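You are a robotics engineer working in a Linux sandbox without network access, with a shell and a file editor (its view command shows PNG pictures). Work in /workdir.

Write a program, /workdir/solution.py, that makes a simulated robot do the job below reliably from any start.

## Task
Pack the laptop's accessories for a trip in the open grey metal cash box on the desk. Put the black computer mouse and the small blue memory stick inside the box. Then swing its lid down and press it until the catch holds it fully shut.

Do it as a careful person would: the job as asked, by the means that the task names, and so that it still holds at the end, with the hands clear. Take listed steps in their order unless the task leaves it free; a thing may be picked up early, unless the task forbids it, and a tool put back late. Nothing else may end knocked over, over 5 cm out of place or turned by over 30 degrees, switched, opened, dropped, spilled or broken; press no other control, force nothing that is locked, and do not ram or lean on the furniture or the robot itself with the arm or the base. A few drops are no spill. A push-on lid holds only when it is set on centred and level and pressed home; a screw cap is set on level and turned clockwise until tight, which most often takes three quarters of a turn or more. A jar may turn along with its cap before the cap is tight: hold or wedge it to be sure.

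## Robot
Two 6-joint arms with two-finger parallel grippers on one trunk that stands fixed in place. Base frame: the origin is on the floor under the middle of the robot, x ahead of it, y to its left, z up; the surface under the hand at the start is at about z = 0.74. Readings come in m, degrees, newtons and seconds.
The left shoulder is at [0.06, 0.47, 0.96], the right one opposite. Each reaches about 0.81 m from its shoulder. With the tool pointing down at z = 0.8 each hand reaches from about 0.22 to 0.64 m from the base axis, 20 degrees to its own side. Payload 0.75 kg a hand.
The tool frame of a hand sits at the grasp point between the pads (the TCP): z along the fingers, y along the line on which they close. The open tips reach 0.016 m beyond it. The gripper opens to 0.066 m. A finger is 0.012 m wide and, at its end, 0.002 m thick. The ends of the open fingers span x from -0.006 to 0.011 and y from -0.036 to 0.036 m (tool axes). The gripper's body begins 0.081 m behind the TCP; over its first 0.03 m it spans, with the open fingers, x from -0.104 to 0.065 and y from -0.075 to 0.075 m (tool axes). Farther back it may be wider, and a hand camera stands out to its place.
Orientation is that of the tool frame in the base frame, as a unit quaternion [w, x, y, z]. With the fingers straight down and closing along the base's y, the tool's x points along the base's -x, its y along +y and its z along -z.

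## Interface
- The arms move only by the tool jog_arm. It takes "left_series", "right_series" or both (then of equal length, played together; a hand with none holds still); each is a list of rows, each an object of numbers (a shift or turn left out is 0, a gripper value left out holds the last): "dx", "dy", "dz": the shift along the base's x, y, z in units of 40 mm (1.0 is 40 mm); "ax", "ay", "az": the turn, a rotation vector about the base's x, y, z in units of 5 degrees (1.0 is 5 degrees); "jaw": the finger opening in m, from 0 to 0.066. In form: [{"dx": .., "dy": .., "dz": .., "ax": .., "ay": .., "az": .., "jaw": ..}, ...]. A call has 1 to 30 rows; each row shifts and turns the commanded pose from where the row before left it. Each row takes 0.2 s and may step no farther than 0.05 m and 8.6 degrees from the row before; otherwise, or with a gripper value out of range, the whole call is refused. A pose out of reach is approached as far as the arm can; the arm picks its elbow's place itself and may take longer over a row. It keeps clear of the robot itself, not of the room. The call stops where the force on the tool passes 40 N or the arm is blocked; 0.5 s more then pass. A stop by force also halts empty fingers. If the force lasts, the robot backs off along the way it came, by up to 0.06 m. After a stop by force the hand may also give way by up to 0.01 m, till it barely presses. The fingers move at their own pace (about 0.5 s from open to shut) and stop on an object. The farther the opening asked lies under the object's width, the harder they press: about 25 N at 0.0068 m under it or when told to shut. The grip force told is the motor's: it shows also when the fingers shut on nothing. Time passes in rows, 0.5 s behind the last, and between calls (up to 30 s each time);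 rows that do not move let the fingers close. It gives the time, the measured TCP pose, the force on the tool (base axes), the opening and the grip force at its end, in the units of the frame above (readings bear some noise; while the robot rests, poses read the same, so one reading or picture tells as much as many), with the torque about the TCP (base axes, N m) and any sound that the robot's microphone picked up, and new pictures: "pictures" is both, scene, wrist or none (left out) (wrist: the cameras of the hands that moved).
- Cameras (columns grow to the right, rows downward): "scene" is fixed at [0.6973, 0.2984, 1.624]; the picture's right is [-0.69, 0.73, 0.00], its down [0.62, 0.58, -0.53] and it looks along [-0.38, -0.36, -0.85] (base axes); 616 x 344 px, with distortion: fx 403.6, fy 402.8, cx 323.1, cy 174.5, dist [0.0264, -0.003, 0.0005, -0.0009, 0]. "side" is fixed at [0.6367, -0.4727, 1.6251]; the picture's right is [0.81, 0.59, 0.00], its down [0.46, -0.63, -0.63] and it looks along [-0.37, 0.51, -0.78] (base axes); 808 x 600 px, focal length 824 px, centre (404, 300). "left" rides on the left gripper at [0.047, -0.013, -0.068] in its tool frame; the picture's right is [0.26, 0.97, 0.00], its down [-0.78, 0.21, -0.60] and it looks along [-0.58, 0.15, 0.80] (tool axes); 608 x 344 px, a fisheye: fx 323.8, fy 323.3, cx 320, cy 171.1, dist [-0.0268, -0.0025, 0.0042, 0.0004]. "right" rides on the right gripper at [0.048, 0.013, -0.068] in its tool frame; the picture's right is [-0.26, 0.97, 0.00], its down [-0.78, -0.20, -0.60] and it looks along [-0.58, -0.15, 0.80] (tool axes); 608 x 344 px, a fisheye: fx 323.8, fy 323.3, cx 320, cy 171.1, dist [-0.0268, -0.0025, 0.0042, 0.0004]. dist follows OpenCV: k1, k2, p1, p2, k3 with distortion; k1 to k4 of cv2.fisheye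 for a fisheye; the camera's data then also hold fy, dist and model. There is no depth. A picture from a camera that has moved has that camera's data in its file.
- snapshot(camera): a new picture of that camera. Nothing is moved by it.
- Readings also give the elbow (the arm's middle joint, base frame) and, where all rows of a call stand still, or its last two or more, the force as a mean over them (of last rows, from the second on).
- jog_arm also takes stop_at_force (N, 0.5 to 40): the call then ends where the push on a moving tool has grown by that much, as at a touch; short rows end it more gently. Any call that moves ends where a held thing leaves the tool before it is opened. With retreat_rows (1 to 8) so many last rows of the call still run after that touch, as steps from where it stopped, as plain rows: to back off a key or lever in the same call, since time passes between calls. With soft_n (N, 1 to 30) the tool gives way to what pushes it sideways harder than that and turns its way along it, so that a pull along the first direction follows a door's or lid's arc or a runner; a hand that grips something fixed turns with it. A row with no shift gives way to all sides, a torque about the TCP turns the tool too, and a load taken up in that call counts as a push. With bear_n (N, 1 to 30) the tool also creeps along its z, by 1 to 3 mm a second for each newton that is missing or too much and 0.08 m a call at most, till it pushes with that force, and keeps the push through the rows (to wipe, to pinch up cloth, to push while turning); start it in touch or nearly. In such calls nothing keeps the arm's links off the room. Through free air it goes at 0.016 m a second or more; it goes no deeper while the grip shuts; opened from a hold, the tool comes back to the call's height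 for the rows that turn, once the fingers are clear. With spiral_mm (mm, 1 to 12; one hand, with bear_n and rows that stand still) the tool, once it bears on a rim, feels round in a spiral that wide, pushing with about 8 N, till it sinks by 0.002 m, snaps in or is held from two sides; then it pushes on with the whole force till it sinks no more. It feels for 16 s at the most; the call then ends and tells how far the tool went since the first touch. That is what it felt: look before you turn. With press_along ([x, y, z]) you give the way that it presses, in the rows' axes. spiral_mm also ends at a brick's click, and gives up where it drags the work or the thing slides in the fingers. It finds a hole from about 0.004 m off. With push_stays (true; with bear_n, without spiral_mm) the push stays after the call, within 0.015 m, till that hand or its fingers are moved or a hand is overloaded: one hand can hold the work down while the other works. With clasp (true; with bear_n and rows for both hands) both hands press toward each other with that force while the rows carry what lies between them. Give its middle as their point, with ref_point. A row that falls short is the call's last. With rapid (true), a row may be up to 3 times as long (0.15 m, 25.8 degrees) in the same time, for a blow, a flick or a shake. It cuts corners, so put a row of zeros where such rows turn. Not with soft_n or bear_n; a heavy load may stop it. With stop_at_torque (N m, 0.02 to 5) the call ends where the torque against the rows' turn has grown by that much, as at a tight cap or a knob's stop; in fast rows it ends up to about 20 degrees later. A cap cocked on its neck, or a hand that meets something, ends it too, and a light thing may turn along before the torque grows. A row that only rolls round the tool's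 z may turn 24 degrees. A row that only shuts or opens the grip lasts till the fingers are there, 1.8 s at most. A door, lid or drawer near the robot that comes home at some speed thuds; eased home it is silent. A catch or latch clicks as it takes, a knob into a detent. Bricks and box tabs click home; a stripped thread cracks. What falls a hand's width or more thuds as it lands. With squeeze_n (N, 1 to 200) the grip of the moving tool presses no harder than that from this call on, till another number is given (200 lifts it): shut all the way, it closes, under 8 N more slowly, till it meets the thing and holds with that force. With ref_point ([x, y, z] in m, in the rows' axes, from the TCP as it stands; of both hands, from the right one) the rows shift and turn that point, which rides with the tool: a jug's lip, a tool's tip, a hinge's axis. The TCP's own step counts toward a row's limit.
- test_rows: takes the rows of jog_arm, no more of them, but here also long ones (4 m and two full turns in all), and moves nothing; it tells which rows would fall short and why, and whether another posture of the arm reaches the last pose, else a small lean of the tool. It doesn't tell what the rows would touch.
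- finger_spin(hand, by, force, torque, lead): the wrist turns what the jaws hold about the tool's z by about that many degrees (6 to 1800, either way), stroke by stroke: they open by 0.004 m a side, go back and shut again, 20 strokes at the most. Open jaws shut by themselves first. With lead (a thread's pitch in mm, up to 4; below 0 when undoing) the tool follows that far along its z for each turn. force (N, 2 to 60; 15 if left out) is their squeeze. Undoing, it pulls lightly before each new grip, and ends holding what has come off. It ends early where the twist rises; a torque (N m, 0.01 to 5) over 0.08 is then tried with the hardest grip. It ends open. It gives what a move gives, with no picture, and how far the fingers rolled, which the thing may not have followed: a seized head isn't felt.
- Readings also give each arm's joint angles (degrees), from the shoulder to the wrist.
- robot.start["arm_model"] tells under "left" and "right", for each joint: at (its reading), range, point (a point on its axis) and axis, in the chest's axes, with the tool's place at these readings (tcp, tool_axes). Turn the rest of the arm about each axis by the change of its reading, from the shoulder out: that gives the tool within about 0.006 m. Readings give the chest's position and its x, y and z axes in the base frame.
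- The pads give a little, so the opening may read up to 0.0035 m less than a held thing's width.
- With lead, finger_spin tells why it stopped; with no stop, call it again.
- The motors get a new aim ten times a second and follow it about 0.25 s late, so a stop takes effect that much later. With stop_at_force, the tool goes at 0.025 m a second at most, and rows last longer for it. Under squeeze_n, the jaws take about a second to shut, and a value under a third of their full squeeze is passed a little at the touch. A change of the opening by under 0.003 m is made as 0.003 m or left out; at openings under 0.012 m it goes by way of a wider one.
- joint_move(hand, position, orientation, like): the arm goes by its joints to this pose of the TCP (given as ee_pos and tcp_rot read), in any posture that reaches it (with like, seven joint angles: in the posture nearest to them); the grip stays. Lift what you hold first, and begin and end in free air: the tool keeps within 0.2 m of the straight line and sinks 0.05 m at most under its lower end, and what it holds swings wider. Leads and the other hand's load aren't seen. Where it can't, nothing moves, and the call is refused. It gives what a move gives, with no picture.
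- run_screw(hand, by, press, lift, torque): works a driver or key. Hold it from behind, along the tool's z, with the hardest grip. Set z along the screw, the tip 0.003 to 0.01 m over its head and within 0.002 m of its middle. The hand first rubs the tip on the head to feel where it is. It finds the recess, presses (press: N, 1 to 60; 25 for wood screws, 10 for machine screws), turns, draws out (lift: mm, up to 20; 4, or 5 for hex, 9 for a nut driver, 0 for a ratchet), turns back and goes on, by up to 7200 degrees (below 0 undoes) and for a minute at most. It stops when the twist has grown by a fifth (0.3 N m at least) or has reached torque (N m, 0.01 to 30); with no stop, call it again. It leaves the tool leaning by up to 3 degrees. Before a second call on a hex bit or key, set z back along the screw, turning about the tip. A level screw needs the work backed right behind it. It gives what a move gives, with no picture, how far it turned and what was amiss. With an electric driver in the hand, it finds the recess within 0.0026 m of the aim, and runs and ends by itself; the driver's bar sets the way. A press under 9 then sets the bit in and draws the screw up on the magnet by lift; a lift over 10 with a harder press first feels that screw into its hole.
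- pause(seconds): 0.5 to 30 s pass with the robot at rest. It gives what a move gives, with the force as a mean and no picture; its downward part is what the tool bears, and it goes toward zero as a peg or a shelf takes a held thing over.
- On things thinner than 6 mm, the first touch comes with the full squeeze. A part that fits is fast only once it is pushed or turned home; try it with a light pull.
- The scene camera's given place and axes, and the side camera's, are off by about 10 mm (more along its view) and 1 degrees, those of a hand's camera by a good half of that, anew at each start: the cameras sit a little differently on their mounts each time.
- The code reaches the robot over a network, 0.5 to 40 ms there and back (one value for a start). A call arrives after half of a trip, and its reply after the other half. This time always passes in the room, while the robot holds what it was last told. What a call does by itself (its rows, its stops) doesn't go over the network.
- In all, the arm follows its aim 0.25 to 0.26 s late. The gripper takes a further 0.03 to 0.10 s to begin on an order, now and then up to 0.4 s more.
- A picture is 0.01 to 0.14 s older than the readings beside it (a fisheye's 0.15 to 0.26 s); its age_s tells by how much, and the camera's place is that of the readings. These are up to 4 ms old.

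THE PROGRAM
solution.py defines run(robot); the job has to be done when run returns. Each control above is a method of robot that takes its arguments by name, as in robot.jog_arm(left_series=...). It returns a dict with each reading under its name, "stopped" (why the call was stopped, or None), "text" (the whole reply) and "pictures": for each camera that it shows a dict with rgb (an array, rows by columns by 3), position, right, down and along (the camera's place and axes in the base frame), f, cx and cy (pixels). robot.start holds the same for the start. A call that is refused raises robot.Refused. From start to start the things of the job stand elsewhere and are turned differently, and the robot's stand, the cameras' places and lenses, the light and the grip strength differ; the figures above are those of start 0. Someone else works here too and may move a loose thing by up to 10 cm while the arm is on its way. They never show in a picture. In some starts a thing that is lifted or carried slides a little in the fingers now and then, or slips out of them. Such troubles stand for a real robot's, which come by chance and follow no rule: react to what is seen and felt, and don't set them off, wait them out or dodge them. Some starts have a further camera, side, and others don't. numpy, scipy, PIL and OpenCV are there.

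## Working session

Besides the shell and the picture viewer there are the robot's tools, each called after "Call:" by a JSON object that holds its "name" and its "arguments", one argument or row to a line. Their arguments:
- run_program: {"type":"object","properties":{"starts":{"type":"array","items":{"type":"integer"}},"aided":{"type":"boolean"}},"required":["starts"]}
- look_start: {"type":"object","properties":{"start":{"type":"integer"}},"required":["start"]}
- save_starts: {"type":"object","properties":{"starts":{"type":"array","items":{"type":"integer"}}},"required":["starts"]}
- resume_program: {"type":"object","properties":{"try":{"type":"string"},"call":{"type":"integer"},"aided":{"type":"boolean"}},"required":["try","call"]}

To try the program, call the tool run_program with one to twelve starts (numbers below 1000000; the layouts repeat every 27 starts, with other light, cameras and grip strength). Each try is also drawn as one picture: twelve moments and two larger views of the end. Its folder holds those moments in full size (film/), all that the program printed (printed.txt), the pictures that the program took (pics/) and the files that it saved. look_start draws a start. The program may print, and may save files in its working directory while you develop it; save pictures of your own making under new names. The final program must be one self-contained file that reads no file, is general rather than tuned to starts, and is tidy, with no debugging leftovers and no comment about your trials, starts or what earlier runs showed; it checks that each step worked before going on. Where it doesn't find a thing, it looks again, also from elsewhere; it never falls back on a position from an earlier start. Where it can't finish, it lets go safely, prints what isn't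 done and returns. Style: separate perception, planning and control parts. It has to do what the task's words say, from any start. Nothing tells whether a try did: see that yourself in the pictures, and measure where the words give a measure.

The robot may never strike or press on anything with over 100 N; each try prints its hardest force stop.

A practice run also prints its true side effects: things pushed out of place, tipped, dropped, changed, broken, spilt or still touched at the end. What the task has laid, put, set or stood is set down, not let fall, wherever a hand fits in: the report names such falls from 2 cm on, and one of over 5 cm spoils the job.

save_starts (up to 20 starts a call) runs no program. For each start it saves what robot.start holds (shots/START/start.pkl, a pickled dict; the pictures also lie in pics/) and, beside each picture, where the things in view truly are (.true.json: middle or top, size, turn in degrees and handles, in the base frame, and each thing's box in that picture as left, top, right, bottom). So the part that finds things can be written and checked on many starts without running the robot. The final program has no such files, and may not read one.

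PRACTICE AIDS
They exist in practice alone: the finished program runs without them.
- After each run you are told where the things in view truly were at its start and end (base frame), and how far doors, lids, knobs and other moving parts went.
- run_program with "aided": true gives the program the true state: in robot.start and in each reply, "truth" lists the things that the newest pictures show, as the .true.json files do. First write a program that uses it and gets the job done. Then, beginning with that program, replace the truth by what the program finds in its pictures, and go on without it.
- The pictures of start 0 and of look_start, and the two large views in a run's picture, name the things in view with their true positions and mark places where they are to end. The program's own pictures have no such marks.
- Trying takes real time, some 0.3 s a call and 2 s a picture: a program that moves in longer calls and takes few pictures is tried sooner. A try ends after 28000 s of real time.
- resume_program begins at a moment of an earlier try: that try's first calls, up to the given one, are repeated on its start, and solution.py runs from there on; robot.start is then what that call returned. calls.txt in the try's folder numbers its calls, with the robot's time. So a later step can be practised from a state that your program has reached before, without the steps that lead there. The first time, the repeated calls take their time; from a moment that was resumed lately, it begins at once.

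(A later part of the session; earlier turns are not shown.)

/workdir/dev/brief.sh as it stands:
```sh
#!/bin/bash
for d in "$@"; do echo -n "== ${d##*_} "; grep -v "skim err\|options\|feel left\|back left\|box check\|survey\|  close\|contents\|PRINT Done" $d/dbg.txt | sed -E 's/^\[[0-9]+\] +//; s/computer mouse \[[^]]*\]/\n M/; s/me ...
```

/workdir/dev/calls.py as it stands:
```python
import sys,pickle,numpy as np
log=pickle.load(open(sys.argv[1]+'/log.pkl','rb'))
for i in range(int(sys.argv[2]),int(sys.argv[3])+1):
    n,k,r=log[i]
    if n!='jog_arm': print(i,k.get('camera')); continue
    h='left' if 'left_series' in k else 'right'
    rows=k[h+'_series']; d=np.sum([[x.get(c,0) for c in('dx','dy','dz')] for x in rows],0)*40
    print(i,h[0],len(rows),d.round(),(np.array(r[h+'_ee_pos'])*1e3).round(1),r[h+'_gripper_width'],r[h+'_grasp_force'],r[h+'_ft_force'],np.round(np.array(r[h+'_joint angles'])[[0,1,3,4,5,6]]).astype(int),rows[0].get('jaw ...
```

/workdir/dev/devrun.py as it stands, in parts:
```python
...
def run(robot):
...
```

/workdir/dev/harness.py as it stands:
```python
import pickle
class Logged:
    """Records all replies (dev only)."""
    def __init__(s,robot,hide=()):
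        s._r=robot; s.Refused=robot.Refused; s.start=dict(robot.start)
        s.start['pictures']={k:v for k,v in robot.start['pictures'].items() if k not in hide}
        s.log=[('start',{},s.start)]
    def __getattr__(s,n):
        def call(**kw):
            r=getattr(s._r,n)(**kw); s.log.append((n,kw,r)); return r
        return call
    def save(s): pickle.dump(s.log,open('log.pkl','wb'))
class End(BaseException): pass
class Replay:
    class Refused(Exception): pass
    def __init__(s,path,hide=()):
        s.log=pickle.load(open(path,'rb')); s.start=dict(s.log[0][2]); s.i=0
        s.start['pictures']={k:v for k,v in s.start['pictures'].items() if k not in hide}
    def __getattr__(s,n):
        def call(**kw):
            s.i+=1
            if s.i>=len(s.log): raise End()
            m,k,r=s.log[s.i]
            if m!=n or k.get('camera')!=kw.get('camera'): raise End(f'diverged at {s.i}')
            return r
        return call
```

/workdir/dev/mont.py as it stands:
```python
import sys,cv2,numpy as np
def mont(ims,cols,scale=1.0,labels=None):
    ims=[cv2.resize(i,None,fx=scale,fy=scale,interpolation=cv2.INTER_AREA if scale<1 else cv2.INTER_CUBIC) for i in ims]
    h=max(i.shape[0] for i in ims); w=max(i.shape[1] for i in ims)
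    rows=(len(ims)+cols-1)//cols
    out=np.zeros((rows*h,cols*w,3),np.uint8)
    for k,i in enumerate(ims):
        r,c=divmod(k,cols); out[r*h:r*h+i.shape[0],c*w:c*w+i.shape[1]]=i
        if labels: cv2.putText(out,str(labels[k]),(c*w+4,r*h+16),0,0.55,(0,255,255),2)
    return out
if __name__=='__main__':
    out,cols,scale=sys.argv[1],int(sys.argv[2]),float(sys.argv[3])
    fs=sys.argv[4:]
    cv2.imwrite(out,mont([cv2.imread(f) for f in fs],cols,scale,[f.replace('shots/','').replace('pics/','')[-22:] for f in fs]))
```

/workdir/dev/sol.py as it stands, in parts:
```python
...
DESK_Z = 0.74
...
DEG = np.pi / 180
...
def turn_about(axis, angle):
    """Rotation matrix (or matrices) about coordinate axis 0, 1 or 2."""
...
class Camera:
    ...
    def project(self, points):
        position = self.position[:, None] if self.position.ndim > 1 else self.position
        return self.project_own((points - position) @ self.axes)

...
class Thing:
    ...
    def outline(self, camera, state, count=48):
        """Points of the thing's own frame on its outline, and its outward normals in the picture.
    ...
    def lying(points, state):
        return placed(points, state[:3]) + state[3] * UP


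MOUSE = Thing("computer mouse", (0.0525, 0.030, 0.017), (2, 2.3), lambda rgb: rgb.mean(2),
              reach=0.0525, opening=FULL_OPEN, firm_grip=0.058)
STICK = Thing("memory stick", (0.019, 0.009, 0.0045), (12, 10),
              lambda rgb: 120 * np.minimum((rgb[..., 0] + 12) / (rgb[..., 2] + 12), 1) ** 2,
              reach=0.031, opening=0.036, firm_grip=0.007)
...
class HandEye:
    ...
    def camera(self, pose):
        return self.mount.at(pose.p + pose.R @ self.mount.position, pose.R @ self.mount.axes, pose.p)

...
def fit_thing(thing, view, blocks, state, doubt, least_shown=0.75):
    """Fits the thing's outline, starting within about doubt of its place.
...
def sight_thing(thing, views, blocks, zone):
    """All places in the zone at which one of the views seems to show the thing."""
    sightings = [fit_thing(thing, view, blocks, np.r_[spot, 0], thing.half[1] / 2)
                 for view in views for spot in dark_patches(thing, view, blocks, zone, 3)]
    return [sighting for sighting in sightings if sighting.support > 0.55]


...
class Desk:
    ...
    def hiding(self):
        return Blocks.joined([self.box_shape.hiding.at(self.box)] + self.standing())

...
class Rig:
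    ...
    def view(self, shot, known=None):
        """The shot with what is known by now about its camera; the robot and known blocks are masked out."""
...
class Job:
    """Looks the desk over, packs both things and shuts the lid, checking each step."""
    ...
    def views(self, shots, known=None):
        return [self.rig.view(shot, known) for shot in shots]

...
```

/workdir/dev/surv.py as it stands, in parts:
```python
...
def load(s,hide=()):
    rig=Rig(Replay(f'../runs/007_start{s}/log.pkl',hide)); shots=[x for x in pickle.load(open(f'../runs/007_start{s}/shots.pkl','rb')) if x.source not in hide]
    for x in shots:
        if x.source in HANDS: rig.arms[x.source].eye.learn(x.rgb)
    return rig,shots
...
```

```bash
cd /workdir; grep -v "skim err\|feel left" runs/020_start149/dbg.txt | cut -c1-220 | head -60; echo; dev/brief.sh runs/020_start184 runs/020_start146 runs/020_start150 | sed 's/search 0 [^;]*;/search;/g'
```

```text
[18] survey [ 0.514 -0.139  4.486] {'laptop': array([0.481, 0.357, 4.722]), 'mug': array([ 0.736,  0.137, -0.034]), 'phone stand': array([ 0.704, -0.026,  4.76 ]), 'computer mouse': array([0.423, 0.079, 0.292, 0.   ]), '
[18]   options 1.8
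[18] computer mouse [0.423 0.079 0.292 0.   ] right [32.  0.] 197
[22]   close [10.5 -1.3 -1.3  0. ] support 1.00
[25]   close [-0.2 -0.9  0.1  0. ] support 1.00
[27]   close [ 1.2 -3.  -0.1  0. ] support 1.00
[41]   touch short -2.2
[43]   grip 0.0587
[47]   lift 16 0.0587
[49]   lift 74 0.0587
[49]  to [ 5.050e-01 -1.670e-01  9.198e+00  4.000e-03] in box
[50] PRINT Trying again: the right arm stopped in row 7 (right hand): the held thing left the tool.
[57]   search 0 [(array([0.438, 0.03 ]), np.float64(0.88)), (array([0.441, 0.037]), np.float64(0.71))]
[57]   options 2.1
[57] computer mouse [0.439 0.033 1.279 0.   ] left [16.  0.] 73
[60] PRINT Trying again: the computer mouse is not where it was expected.
[66]   search 0 [(array([0.442, 0.038]), np.float64(0.94))]
[72]   search 1 [(array([0.442, 0.038]), np.float64(0.94))]
[76]   search 2 [(array([0.442, 0.038]), np.float64(0.94)), (array([0.439, 0.031]), np.float64(0.88))]
[76]   options 2.9
[76] computer mouse [0.441 0.035 1.278 0.   ] left [-16.   0.] 253
[80] PRINT Trying again: the computer mouse is not where it was expected.
[84]   search 0 [(array([0.434, 0.028]), np.float64(0.69))]
[88]   search 1 [(array([0.434, 0.028]), np.float64(0.69))]
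[92]   search 2 [(array([0.434, 0.028]), np.float64(0.69)), (array([0.44 , 0.031]), np.float64(0.88))]
[92]   options 3.5
[92] computer mouse [0.438 0.03  1.297 0.   ] left [32.  0.] 74
[96] PRINT Trying again: the computer mouse is not where it was expected.
[100]   search 0 [(array([0.442, 0.031]), np.float64(0.62))]
[104]   search 1 [(array([0.442, 0.031]), np.float64(0.62))]
[108]   search 2 [(array([0.442, 0.031]), np.float64(0.62)), (array([0.44 , 0.031]), np.float64(0.88))]
[108]   options 4.3
[108] computer mouse [0.44  0.031 1.29  0.   ] left [-32.   0.] 254
[111] PRINT Trying again: the computer mouse is not where it was expected.
[115]   search 0 []
[120]   search 1 []
[126]   search 2 [(array([0.44 , 0.031]), np.float64(0.92))]
[128]   search 3 [(array([0.44 , 0.031]), np.float64(0.92)), (array([0.432, 0.028]), np.float64(0.86))]
[128]   options 4.2
[128] computer mouse [0.437 0.03  1.31  0.   ] left [16.  0.] 75
[132] PRINT Trying again: the computer mouse is not where it was expected.
[138]   search 0 [(array([0.442, 0.038]), np.float64(0.96)), (array([0.45 , 0.045]), np.float64(0.69))]
[138]   options 4.3
[138] computer mouse [0.444 0.04  1.284 0.   ] left [0. 0.] 74
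[141] PRINT Trying again: the computer mouse is not where it was expected.
[144]   search 0 [(array([0.44 , 0.036]), np.float64(0.67))]
[148]   search 1 [(array([0.44 , 0.036]), np.float64(0.67))]
[152]   search 2 [(array([0.44 , 0.036]), np.float64(0.67)), (array([0.44, 0.03]), np.float64(0.94))]
[152]   options 5.1
[152] computer mouse [0.44  0.031 1.293 0.   ] left [32.  0.] 74
[155] PRINT Trying again: the computer mouse is not where it was expected.
[159]   search 0 [(array([0.442, 0.031]), np.float64(0.69))]
[163]   search 1 [(array([0.442, 0.031]), np.float64(0.69))]
[167]   search 2 [(array([0.442, 0.031]), np.float64(0.69)), (array([0.44, 0.03]), np.float64(0.94))]
[167]   options 5.7
[167] computer mouse [0.441 0.03  1.294 0.   ] left [16.  0.] 74
[170] PRINT Trying again: the computer mouse is not where it was expected.
[176]   search 0 [(array([0.443, 0.038]), np.float64(0.94)), (array([0.453, 0.025]), np.float64(0.83))]
[176]   options 6.3
[176] computer mouse [0.448 0.032 1.344 0.   ] left [-16.   0.] 257

== start184 
 M left [-16. -9.] 337;PRINT Trying again: the computer mouse is not where it was expected.;search;
 M left [-40. 18.] 329;touch short -3.4;slide [-0.024 0.059 -0.638 0. ];
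 M left [-24. 0.] 303;
 M left [-8. 0.] 298;touch short 2.0;grip 0.0588;lift 11 0.0588;lift 76 0.0588;to in box;to in box;rests short 4.0 0.0588;
 S left [24. 9.] 112;touch short -2.4;grip 0.017;lift 12 0.017;lift 69 0.017;to relay;rests short 3.0 0.017;
 S right [32. -9.] 263;touch short -7.2;grip 0.017;lift 12 0.017;lift 73 0.017;to in box;rests short -1.6 0.0167;
 swing left;swung 1 [-0. -4. 0.];press right;pressed 0 6.1 [ 0.7 1.6 21.3];lid [([0.62, 0.72]), ([0.39, 0.32])];

== start146 
 M left [24. 0.] 187;touch short 1.3;grip 0.059;lift 8 0.059;lift 77 0.059;to in box;rests short -0.4 0.059;
 S left [ 8. -9.] 76;touch short -0.8;grip 0.0174;lift 7 0.0174;PRINT Trying again: the left arm stopped in row 6 (left hand): the held thing left the tool.;search;
 S left [-16. 0.] 193;
 S left [32. -9.] 366;touch short -2.1;grip 0.0169;lift 9 0.0169;lift 75 0.0169;to in box;rests short -2.4 0.0167;
 swing right;swung 1 [ 2. 4. 11.];press right;pressed 1 8.9 [ 0.3 1.2 22.2];lid [([0.67, 0.69]), ([0.32, 0.43])];

== start150 
 M left [0. 0.] -1;PRINT Trying again: the computer mouse is not where it was expected.;search;
 M left [8. 9.] 181;touch short 0.8;slide [-0.003 -0.045 -0.062 0. ];
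 M right [16. 0.] 179;touch short -0.2;grip 0.059;lift 14 0.059;lift 78 0.059;to in box;rests short 2.4 0.0587;
 S left [24. 0.] -1;touch short 3.6;grip 0.0169;lift 11 0.0169;lift 74 0.0169;to relay;rests short 7.6 0.0169;
 S right [-8. 0.] 40;touch short -1.3;grip 0.0169;lift 9 0.0169;lift 79 0.0169;to in box;rests short 1.3 0.0169;
 swing right;swung 1 [4. 4. 0.];press right;pressed 1 6.5 [-2. -1.5 20.2];lid [([0.59, 0.63]), ([0.39])];
```

View /workdir/runs/020_start149/film.png

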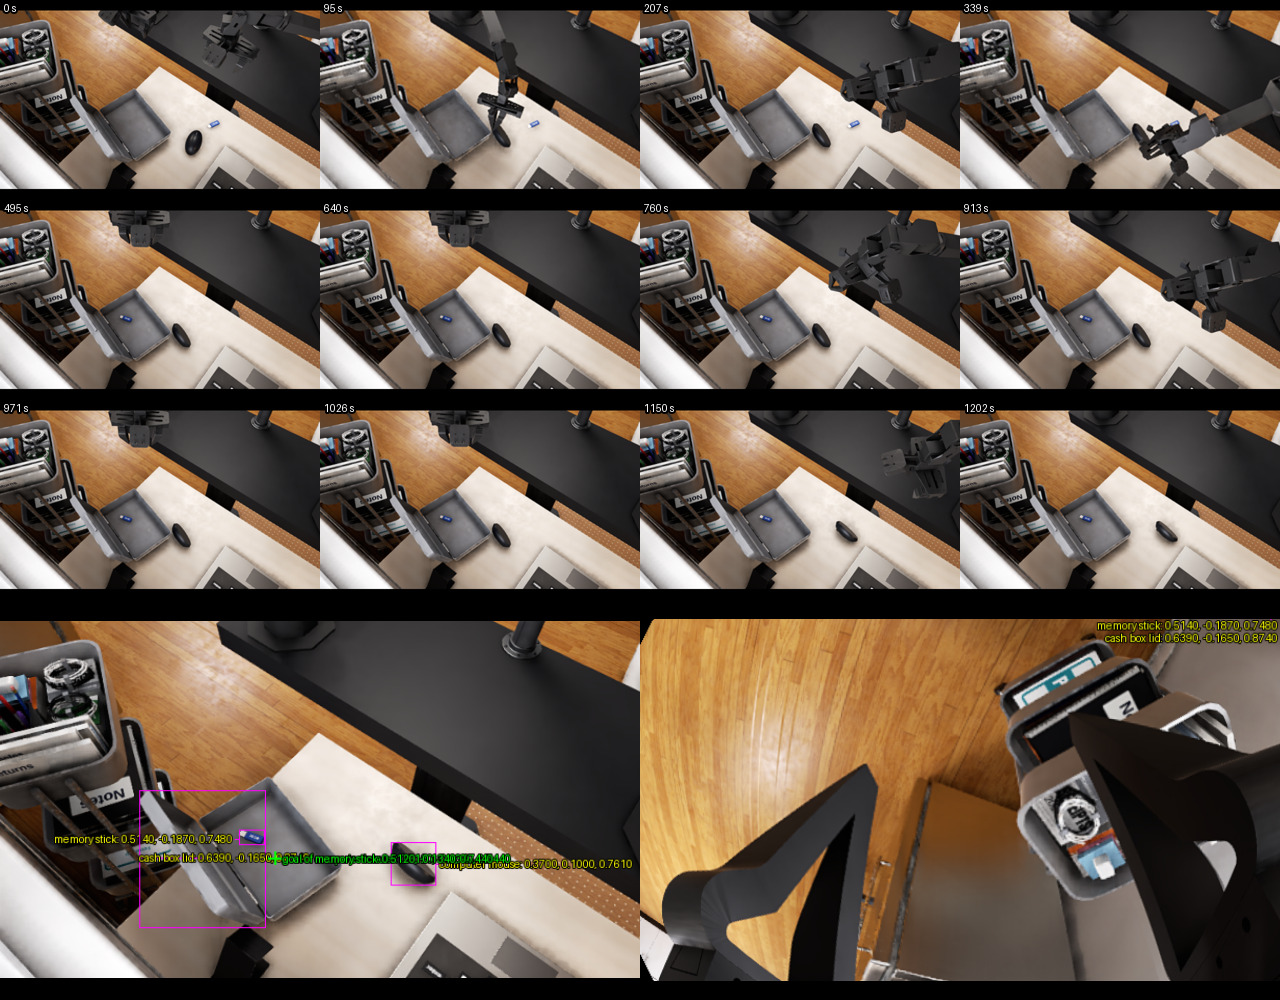

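```bash
cd /workdir; cat dev/showlog.py; python dev/calls.py runs/020_start149 41 52 | cut -c1-220; python dev/showlog.py runs/020_start149 52 112 left,right 0.7
```

```text
import sys,pickle,cv2,numpy as np
sys.path.insert(0,'/workdir/dev')
from mont import mont
log=pickle.load(open(sys.argv[1]+'/log.pkl','rb'))
a,b=int(sys.argv[2]),int(sys.argv[3])
srcs=sys.argv[4].split(',') if len(sys.argv)>4 else ('left','right')
ims=[];lab=[]
for i,(n,k,r) in enumerate(log):
    if a<=i<=b and n=='snapshot' and k['camera'] in srcs:
        ims.append(r['pictures'][k['camera']]['rgb'][...,::-1].copy()); lab.append(f"{i} {k['camera']}")
cv2.imwrite('/workdir/pics/log.png',mont(ims,3,float(sys.argv[5]) if len(sys.argv)>5 else 0.75,lab)); print(lab)
41 r 1 [ 1.  0. -3.] [428.   73.3 754.2] 0.066 0.0 [-16.9, -27.9, 11.3] [  62   67   42  -26   53 -121]   
42 r 1 [-3. -1.  5.] [427.9  73.2 753.9] 0.066 0.0 [8.7, 21.5, 5.2] [  62   67   42  -27   53 -121]   
43 r 2 [0. 0. 0.] [428.4  72.3 753.9] 0.0587 33.3 [3.9, 9.6, 5.1] [  62   67   42  -27   53 -121] 0.0  
44 r 2 [-0.  0. 13.] [426.8  70.6 754.2] 0.0587 32.8 [5.6, 9.8, -2.7] [  62   66   42  -26   53 -122]   
45 r 2 [ 1.  2. 12.] [424.8  68.7 754.6] 0.0587 33.0 [10.8, 19.8, -7.4] [  62   66   43  -26   54 -122]   
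46 r 2 [ 3.  3. 12.] [424.8  68.3 757.3] 0.0587 33.3 [-2.2, -5.2, -7.3] [  62   66   42  -26   55 -123]   
47 r 1 [ 3.  4. 10.] [429.3  73.3 769.5] 0.0587 33.6 [1.7, 2.8, -5.7] [  62   66   40  -26   56 -123]   
48 r 5 [-1. -1. 53.] [430.   74.  820.6] 0.0587 33.1 [9.3, 16.3, -8.0] [  62   61   40  -24   60 -125]   
49 r 1 [-2. -1.  7.] [429.9  73.4 828. ] 0.0587 32.5 [5.6, 9.7, -9.0] [  62   61   40  -24   61 -126]   
50 r 20 [  62. -246.  -13.] [472.2  11.7 874.3] 0.0 26.2 [-9.4, -13.6, -2.3] [  56   47   58  -28   52 -127]  stopped in row 7 (right hand): the held thing left the tool; 
51 r 30 [   9. -559.  256.] [ 489.1 -542.5 1133.7] 0.0 25.8 [15.9, -2.0, 6.8] [ -7   1  77  -6  80 -34]   
52 r 16 [-279.  -91.  -33.] [ 208.3 -638.8 1108.5] 0.0 25.9 [7.3, -7.7, 5.2] [-50 -22 103   1 103   0]   
['54 left', '57 left', '60 left', '63 left', '66 left', '71 right', '76 left', '80 left', '83 left', '87 right', '92 left', '96 left', '99 left', '103 right', '108 left', '111 left']
```

View /workdir/pics/log.png

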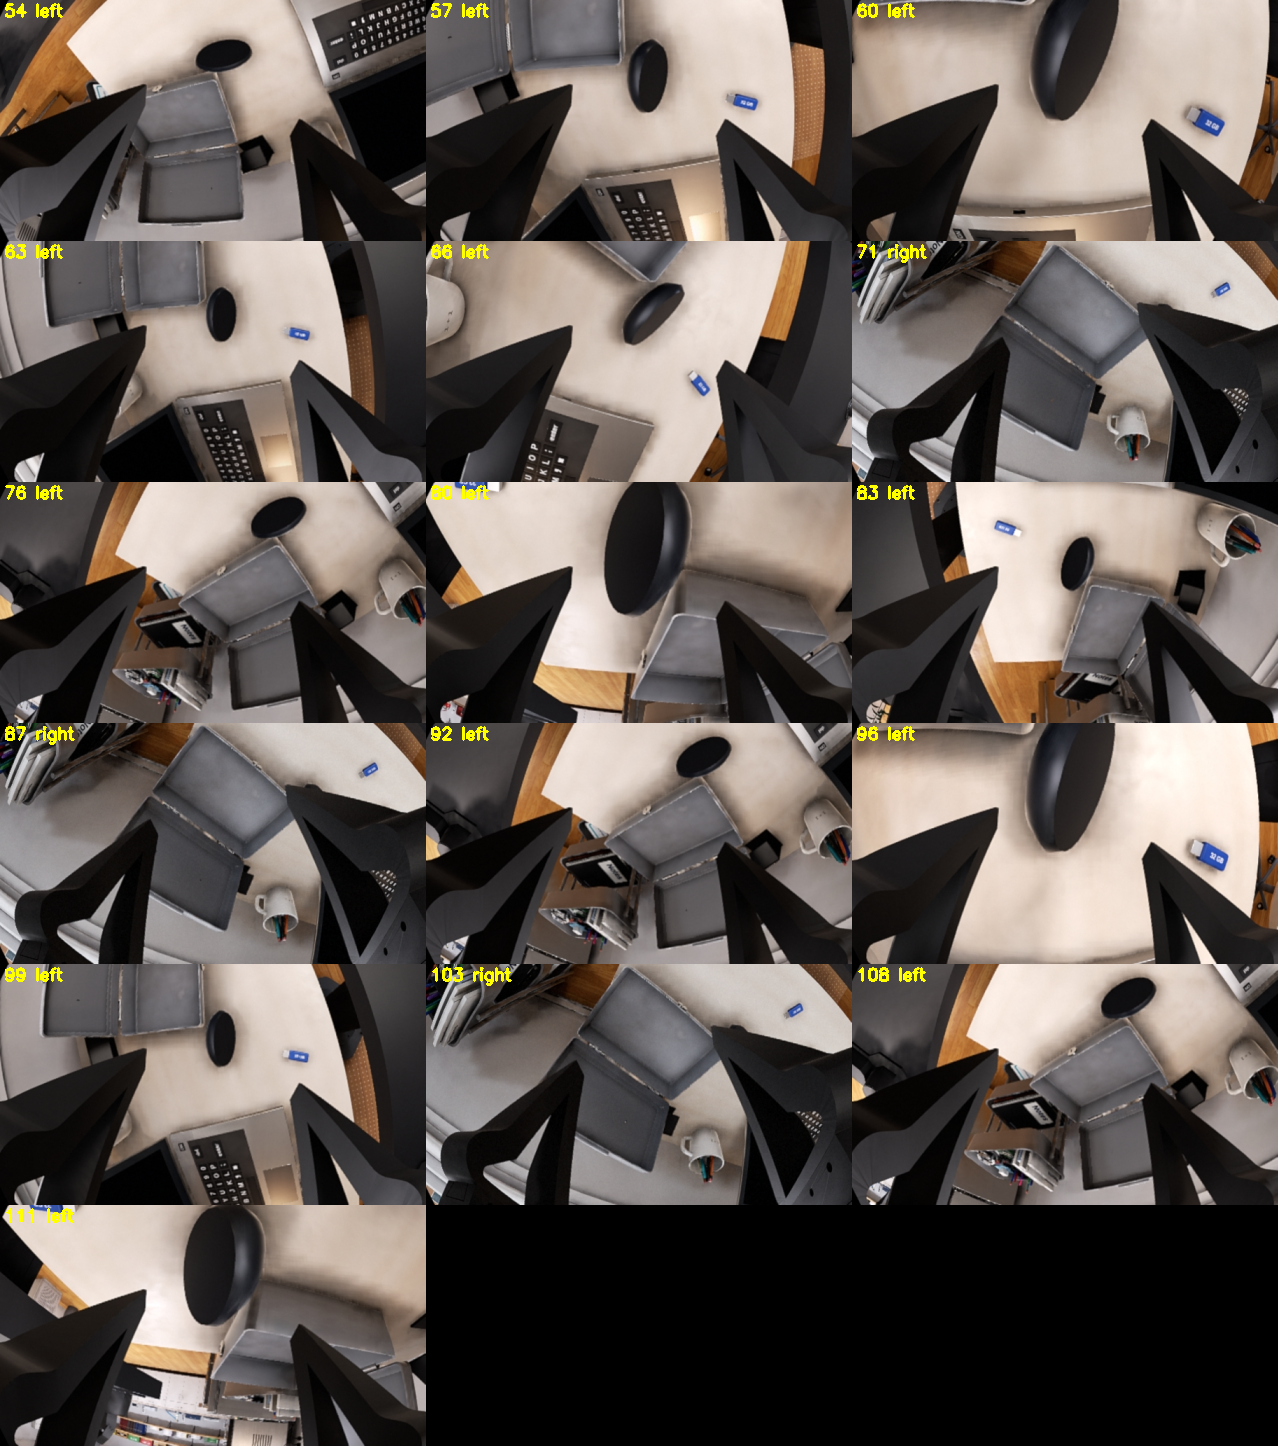

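```bash
cd /workdir/dev; cat closeup.py; cat > tipset.py <<'E'
import sys,sol,pickle,numpy as np
from harness import *
out=[]
orig=sol.Job.look_closely
def spy(self,arm,thing,expected):
    r0=self.rig.robot.log[self.rig.robot.i+1][2]
    shot=self.rig.shot(arm.name,r0['pictures'])
    out.append((self.rig.robot.i+1,thing.name,self.rig.view(shot),self.desk.hiding(),np.r_[expected[:3],self.desk.things[thing][3]]))
    return orig(self,arm,thing,expected)
sol.Job.look_closely=spy
r=Replay(sys.argv[1]+'/log.pkl')
sol.print=lambda *a:None
r.log=r.log[:int(sys.argv[2])]
try: sol.run(r)
except (End,IndexError) as e: print('end',e)
print([o[0] for o in out]); pickle.dump(out,open(sys.argv[3],'wb'))
E
time python tipset.py ../runs/020_start149 200 tip149.pkl
```

```text
"""replay a run and draw the fits of look_closely: closeup.py RUN first last"""
import sys,sol,cv2,numpy as np,pickle
from harness import *
from mont import mont
r=Replay(sys.argv[1]+'/log.pkl'); a,b=int(sys.argv[2]),int(sys.argv[3])
ims=[];lab=[];cases=[]
orig=sol.Job.look_closely
def lc(self,arm,thing,expected):
    i=r.i+1
    shot=self.rig.shot
    keep=[]
    def sh(*x):
        s=shot(*x); keep.append(s); return s
    self.rig.shot=sh
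    res=orig(self,arm,thing,expected)
    del self.rig.shot
    if a<=i<=b:
        view=self.rig.view(keep[0]); exp=np.r_[expected[:3],self.desk.things[thing][3]]
        cases.append((i,thing.name,view,self.desk.hiding(),exp))
        s=sol.fit_thing(thing,view,self.desk.hiding(),exp,0.4*thing.half[1],least_shown=.55)
        im=((keep[0].rgb[...,::-1]/255.)**.6*255).astype(np.uint8).copy()
        for st,col in((exp,(0,255,0)),(s.state,(0,0,255))):
            p,_=thing.outline(view.camera,st); cv2.polylines(im,[(view.camera.project(thing.lying(p,st))*8).astype(np.int32)],True,col,1,cv2.LINE_AA,3)
        im[view.seen==0]//=2; sh=np.clip(thing.shade(view.rgb)*2,0,255).astype(np.uint8); ims.append(np.dstack([sh]*3)[:200,150:460]); lab.append('')
        ims.append(im[:200,150:460]); lab.append('%d %.2f'%(i,s.support)); print(i,((s.state-exp)*[1e3,1e3,57,1e3]).round(1),s.support,res is not None)
    if i>=b: raise End()
    return res
sol.Job.look_closely=lc
try: sol.run(r)
except End as e: print('end',e)
cv2.imwrite('/workdir/pics/log.png',mont(ims,4,1.1,lab))
end 
[22, 25, 27, 60, 80, 96, 111, 132, 141, 155, 170, 180, 188, 192, 194]
real	0m38.270s
user	1m0.141s
sys	0m0.659s
```

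```bash
cd /workdir/dev; cat > tiptest.py <<'E'
import sys,pickle,copy,time,cv2,numpy as np
from sol import *
import sol
from mont import mont
cases=pickle.load(open('tip149.pkl','rb'))
def rolled(th,roll):
    t=copy.copy(th); s=th.surface@turn_about(0,roll).T
    t.surface=s-[0,(s[:,1].max()+s[:,1].min())/2,s[:,2].min()]; return t
rolls=[0,100,120,130,140,150,160,180,-160,-150,-140,-130,-120,-100]
print(' '*4,' '.join('%4d'%r for r in rolls))
ims=[];lab=[]
for i,n,view,hid,exp in cases:
    t0=time.time()
    ss=[fit_thing(rolled(MOUSE,r*DEG),view,hid,exp,0.012,least_shown=.55) for r in rolls]
    b=int(np.argmax([s.support for s in ss]))
    print('%4d'%i,' '.join('%4.2f'%s.support for s in ss),ss[b].state.round(3),'%.2fs'%(time.time()-t0))
    im=((view.rgb[...,::-1]/255.)**.6*255).astype(np.uint8).copy(); t=rolled(MOUSE,rolls[b]*DEG)
    p,_=t.outline(view.camera,ss[b].state); cv2.polylines(im,[(view.camera.project(t.lying(p,ss[b].state))*8).astype(np.int32)],True,(0,0,255),1,cv2.LINE_AA,3)
    ims.append(im[:220,150:460]); lab.append('%d %d'%(i,rolls[b]))
cv2.imwrite('/workdir/pics/log.png',mont(ims,5,.85,lab))
E
python tiptest.py
```

```text
        0  100  120  130  140  150  160  180 -160 -150 -140 -130 -120 -100
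  22 1.00 0.61 0.83 0.97 1.00 1.00 1.00 1.00 1.00 1.00 0.94 0.73 0.59 0.52 [0.433 0.078 3.41  0.   ] 0.16s
  25 1.00 0.58 0.70 0.86 0.94 1.00 1.00 1.00 0.95 0.92 0.80 0.64 0.50 0.38 [0.433 0.077 3.412 0.   ] 0.15s
  27 1.00 0.48 0.59 0.83 0.95 1.00 1.00 1.00 0.97 0.89 0.78 0.62 0.52 0.39 [0.434 0.074 3.411 0.   ] 0.15s
  60 0.46 0.61 0.88 0.97 0.92 0.66 0.54 0.47 0.53 0.54 0.58 0.53 0.65 0.48 [0.439 0.031 1.202 0.   ] 0.15s
  80 0.42 0.54 0.48 0.64 0.58 0.40 0.28 0.23 0.38 0.38 0.46 0.77 0.85 0.46 [0.438 0.036 4.361 0.   ] 0.15s
  96 0.44 0.66 0.89 0.84 0.76 0.44 0.38 0.45 0.41 0.47 0.53 0.56 0.51 0.52 [0.442 0.031 1.199 0.   ] 0.15s
 111 0.51 0.43 0.49 0.48 0.26 0.33 0.40 0.48 0.52 0.44 0.35 0.48 0.75 0.55 [0.441 0.037 4.34  0.   ] 0.16s
 132 0.50 0.58 0.83 0.97 0.89 0.56 0.55 0.46 0.51 0.50 0.55 0.53 0.57 0.59 [0.44  0.031 1.212 0.   ] 0.15s
 141 0.50 0.72 0.87 0.97 1.00 0.69 0.58 0.56 0.49 0.53 0.60 0.54 0.58 0.60 [0.438 0.032 1.191 0.   ] 0.15s
 155 0.46 0.59 0.89 0.92 0.84 0.54 0.44 0.40 0.51 0.54 0.55 0.57 0.56 0.55 [0.442 0.035 1.209 0.   ] 0.15s
 170 0.46 0.61 0.89 0.97 0.76 0.61 0.58 0.49 0.49 0.54 0.61 0.50 0.51 0.66 [0.44  0.032 1.201 0.   ] 0.16s
 180 0.50 0.52 0.66 0.62 0.55 0.43 0.39 0.27 0.43 0.43 0.51 0.85 0.90 0.44 [0.438 0.034 4.365 0.   ] 0.16s
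 188 0.10 0.22 0.05 0.06 0.13 0.03 0.00 0.00 0.00 0.00 0.00 0.23 0.05 0.18 [0.315 0.117 5.795 0.   ] 0.16s
 192 0.25 0.23 0.19 0.19 0.07 0.12 0.00 0.00 0.00 0.14 0.15 0.19 0.15 0.17 [0.321 0.113 5.832 0.   ] 0.16s
 194 0.14 0.23 0.06 0.00 0.00 0.00 0.06 0.06 0.06 0.12 0.00 0.00 0.06 0.22 [0.311 0.11  5.873 0.   ] 0.16s
```

View /workdir/pics/log.png

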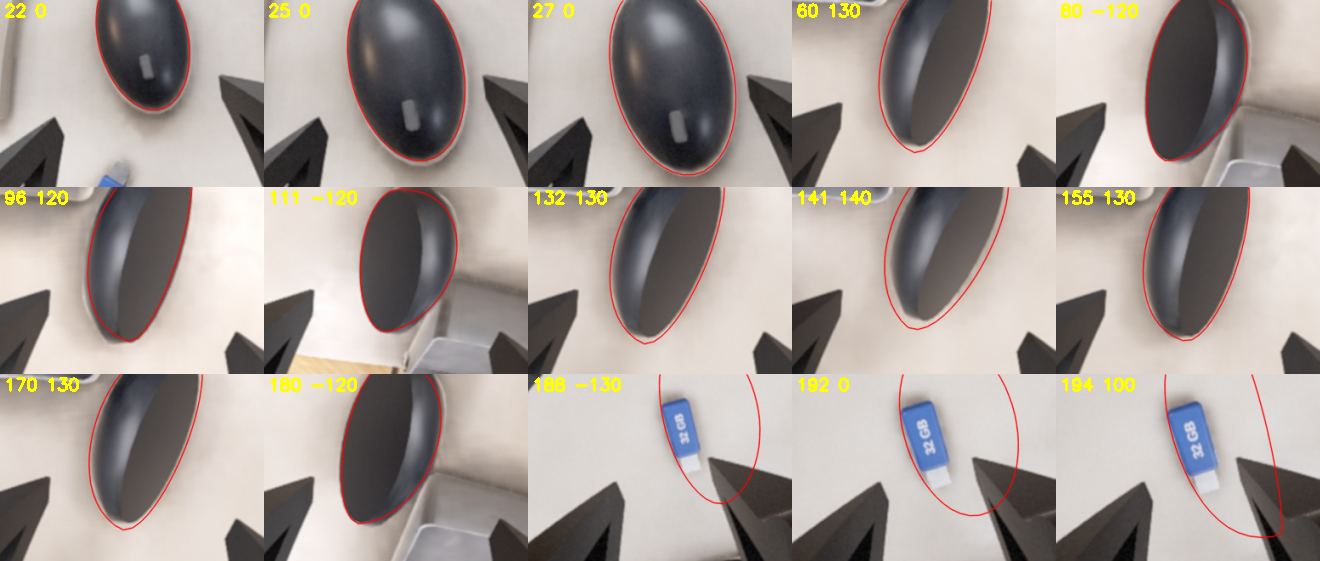

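```bash
cd /workdir/dev; cat > contset.py <<'E'
"""collect the views of check_contents by replay"""
import sys,sol,pickle,numpy as np
from harness import *
out=[]
orig=sol.Job.sight
def spy(self,thing,shots,zone=sol.DESK_ZONE):
    if zone is not sol.DESK_ZONE and thing in self.desk.things: out.append((name,thing.name,self.views(shots)[0],self.desk.hiding(),self.desk.things[thing].copy(),zone))
    if zone is not sol.DESK_ZONE and thing is sol.STICK: raise End()
    return orig(self,thing,shots,zone)
sol.Job.sight=spy
sol.print=lambda *a:None
for name in sys.argv[2:]:
    r=Replay(name+'/log.pkl')
    try: sol.run(r)
    except (End,IndexError) as e: print('end',name,e)
pickle.dump(out,open(sys.argv[1],'wb'))
E
(OMP_NUM_THREADS=1 python contset.py cont_a.pkl ../runs/019_start143 ../runs/019_start155 ../runs/019_start159 ../runs/019_start160 &  OMP_NUM_THREADS=1 python contset.py cont_b.pkl ../runs/020_start141 ../runs/020_start135 ../runs/020_start152 ../runs/020_start148; wait)
cat > conttest.py <<'E'
import sys,pickle,copy,time,cv2,numpy as np
from sol import *
import sol
from mont import mont
cases=pickle.load(open('cont_a.pkl','rb'))+pickle.load(open('cont_b.pkl','rb'))
ims=[];lab=[]
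for name,n,view,hid,exp,zone in cases:
    th=MOUSE if 'mouse' in n else STICK
    ss=sight_thing(th,[view],hid,zone)
    print(name[-8:],n,[(np.round((s.state-exp)[:2]*1e3),round(s.support,2)) for s in ss])
    st=max(ss,key=lambda s:s.support).state if ss else exp
    c=view.camera.project(np.r_[st[:2],DESK_Z+.01]).astype(int); R=70 if th is MOUSE else 35; k=280/(2*R)
    for im in ((view.rgb[...,::-1]/255.)**.6*255,np.dstack([np.clip(th.shade(view.rgb)*2,0,255)]*3))[:1+(th is STICK)]:
        im=cv2.warpAffine(im.astype(np.uint8),np.float32([[k,0,-k*(c[0]-R)],[0,k,-k*(c[1]-R)]]),(280,280))
        p,_=th.outline(view.camera,st); cv2.polylines(im,[((view.camera.project(th.lying(p,st))-c+R)*k*8).astype(np.int32)],True,(0,0,255),1,cv2.LINE_AA,3)
        ims.append(im); lab.append(name[-3:])
cv2.imwrite('/workdir/pics/log.png',mont(ims,6,.8,lab))
E
python conttest.py
```

```text
end ../runs/020_start141 
end ../runs/020_start135 
end ../runs/020_start152 
end ../runs/020_start148 
end ../runs/019_start143 
end ../runs/019_start155 
end ../runs/019_start159 
end ../runs/019_start160 
start143 computer mouse [(array([4., 2.]), np.float64(0.69))]
start143 memory stick [(array([-2., -2.]), np.float64(0.67))]
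start155 computer mouse [(array([ 4., -0.]), np.float64(0.64))]
start155 memory stick [(array([1., 0.]), np.float64(0.69))]
start159 computer mouse [(array([-1.,  0.]), np.float64(1.0))]
start159 memory stick [(array([ 2., -1.]), np.float64(0.67))]
start160 computer mouse [(array([-5.,  3.]), np.float64(0.72))]
start160 memory stick [(array([-5., -2.]), np.float64(0.67))]
start141 computer mouse [(array([ 3., -7.]), np.float64(0.69))]
start141 memory stick [(array([-0.,  5.]), np.float64(0.88))]
start135 computer mouse [(array([-5., -7.]), np.float64(1.0))]
start135 memory stick [(array([-5.,  4.]), np.float64(0.69))]
start152 computer mouse [(array([-5.,  4.]), np.float64(0.78))]
start152 memory stick [(array([ 1., -1.]), np.float64(1.0))]
start148 computer mouse [(array([-3.,  9.]), np.float64(0.75))]
start148 memory stick [(array([1., 6.]), np.float64(0.69))]
```

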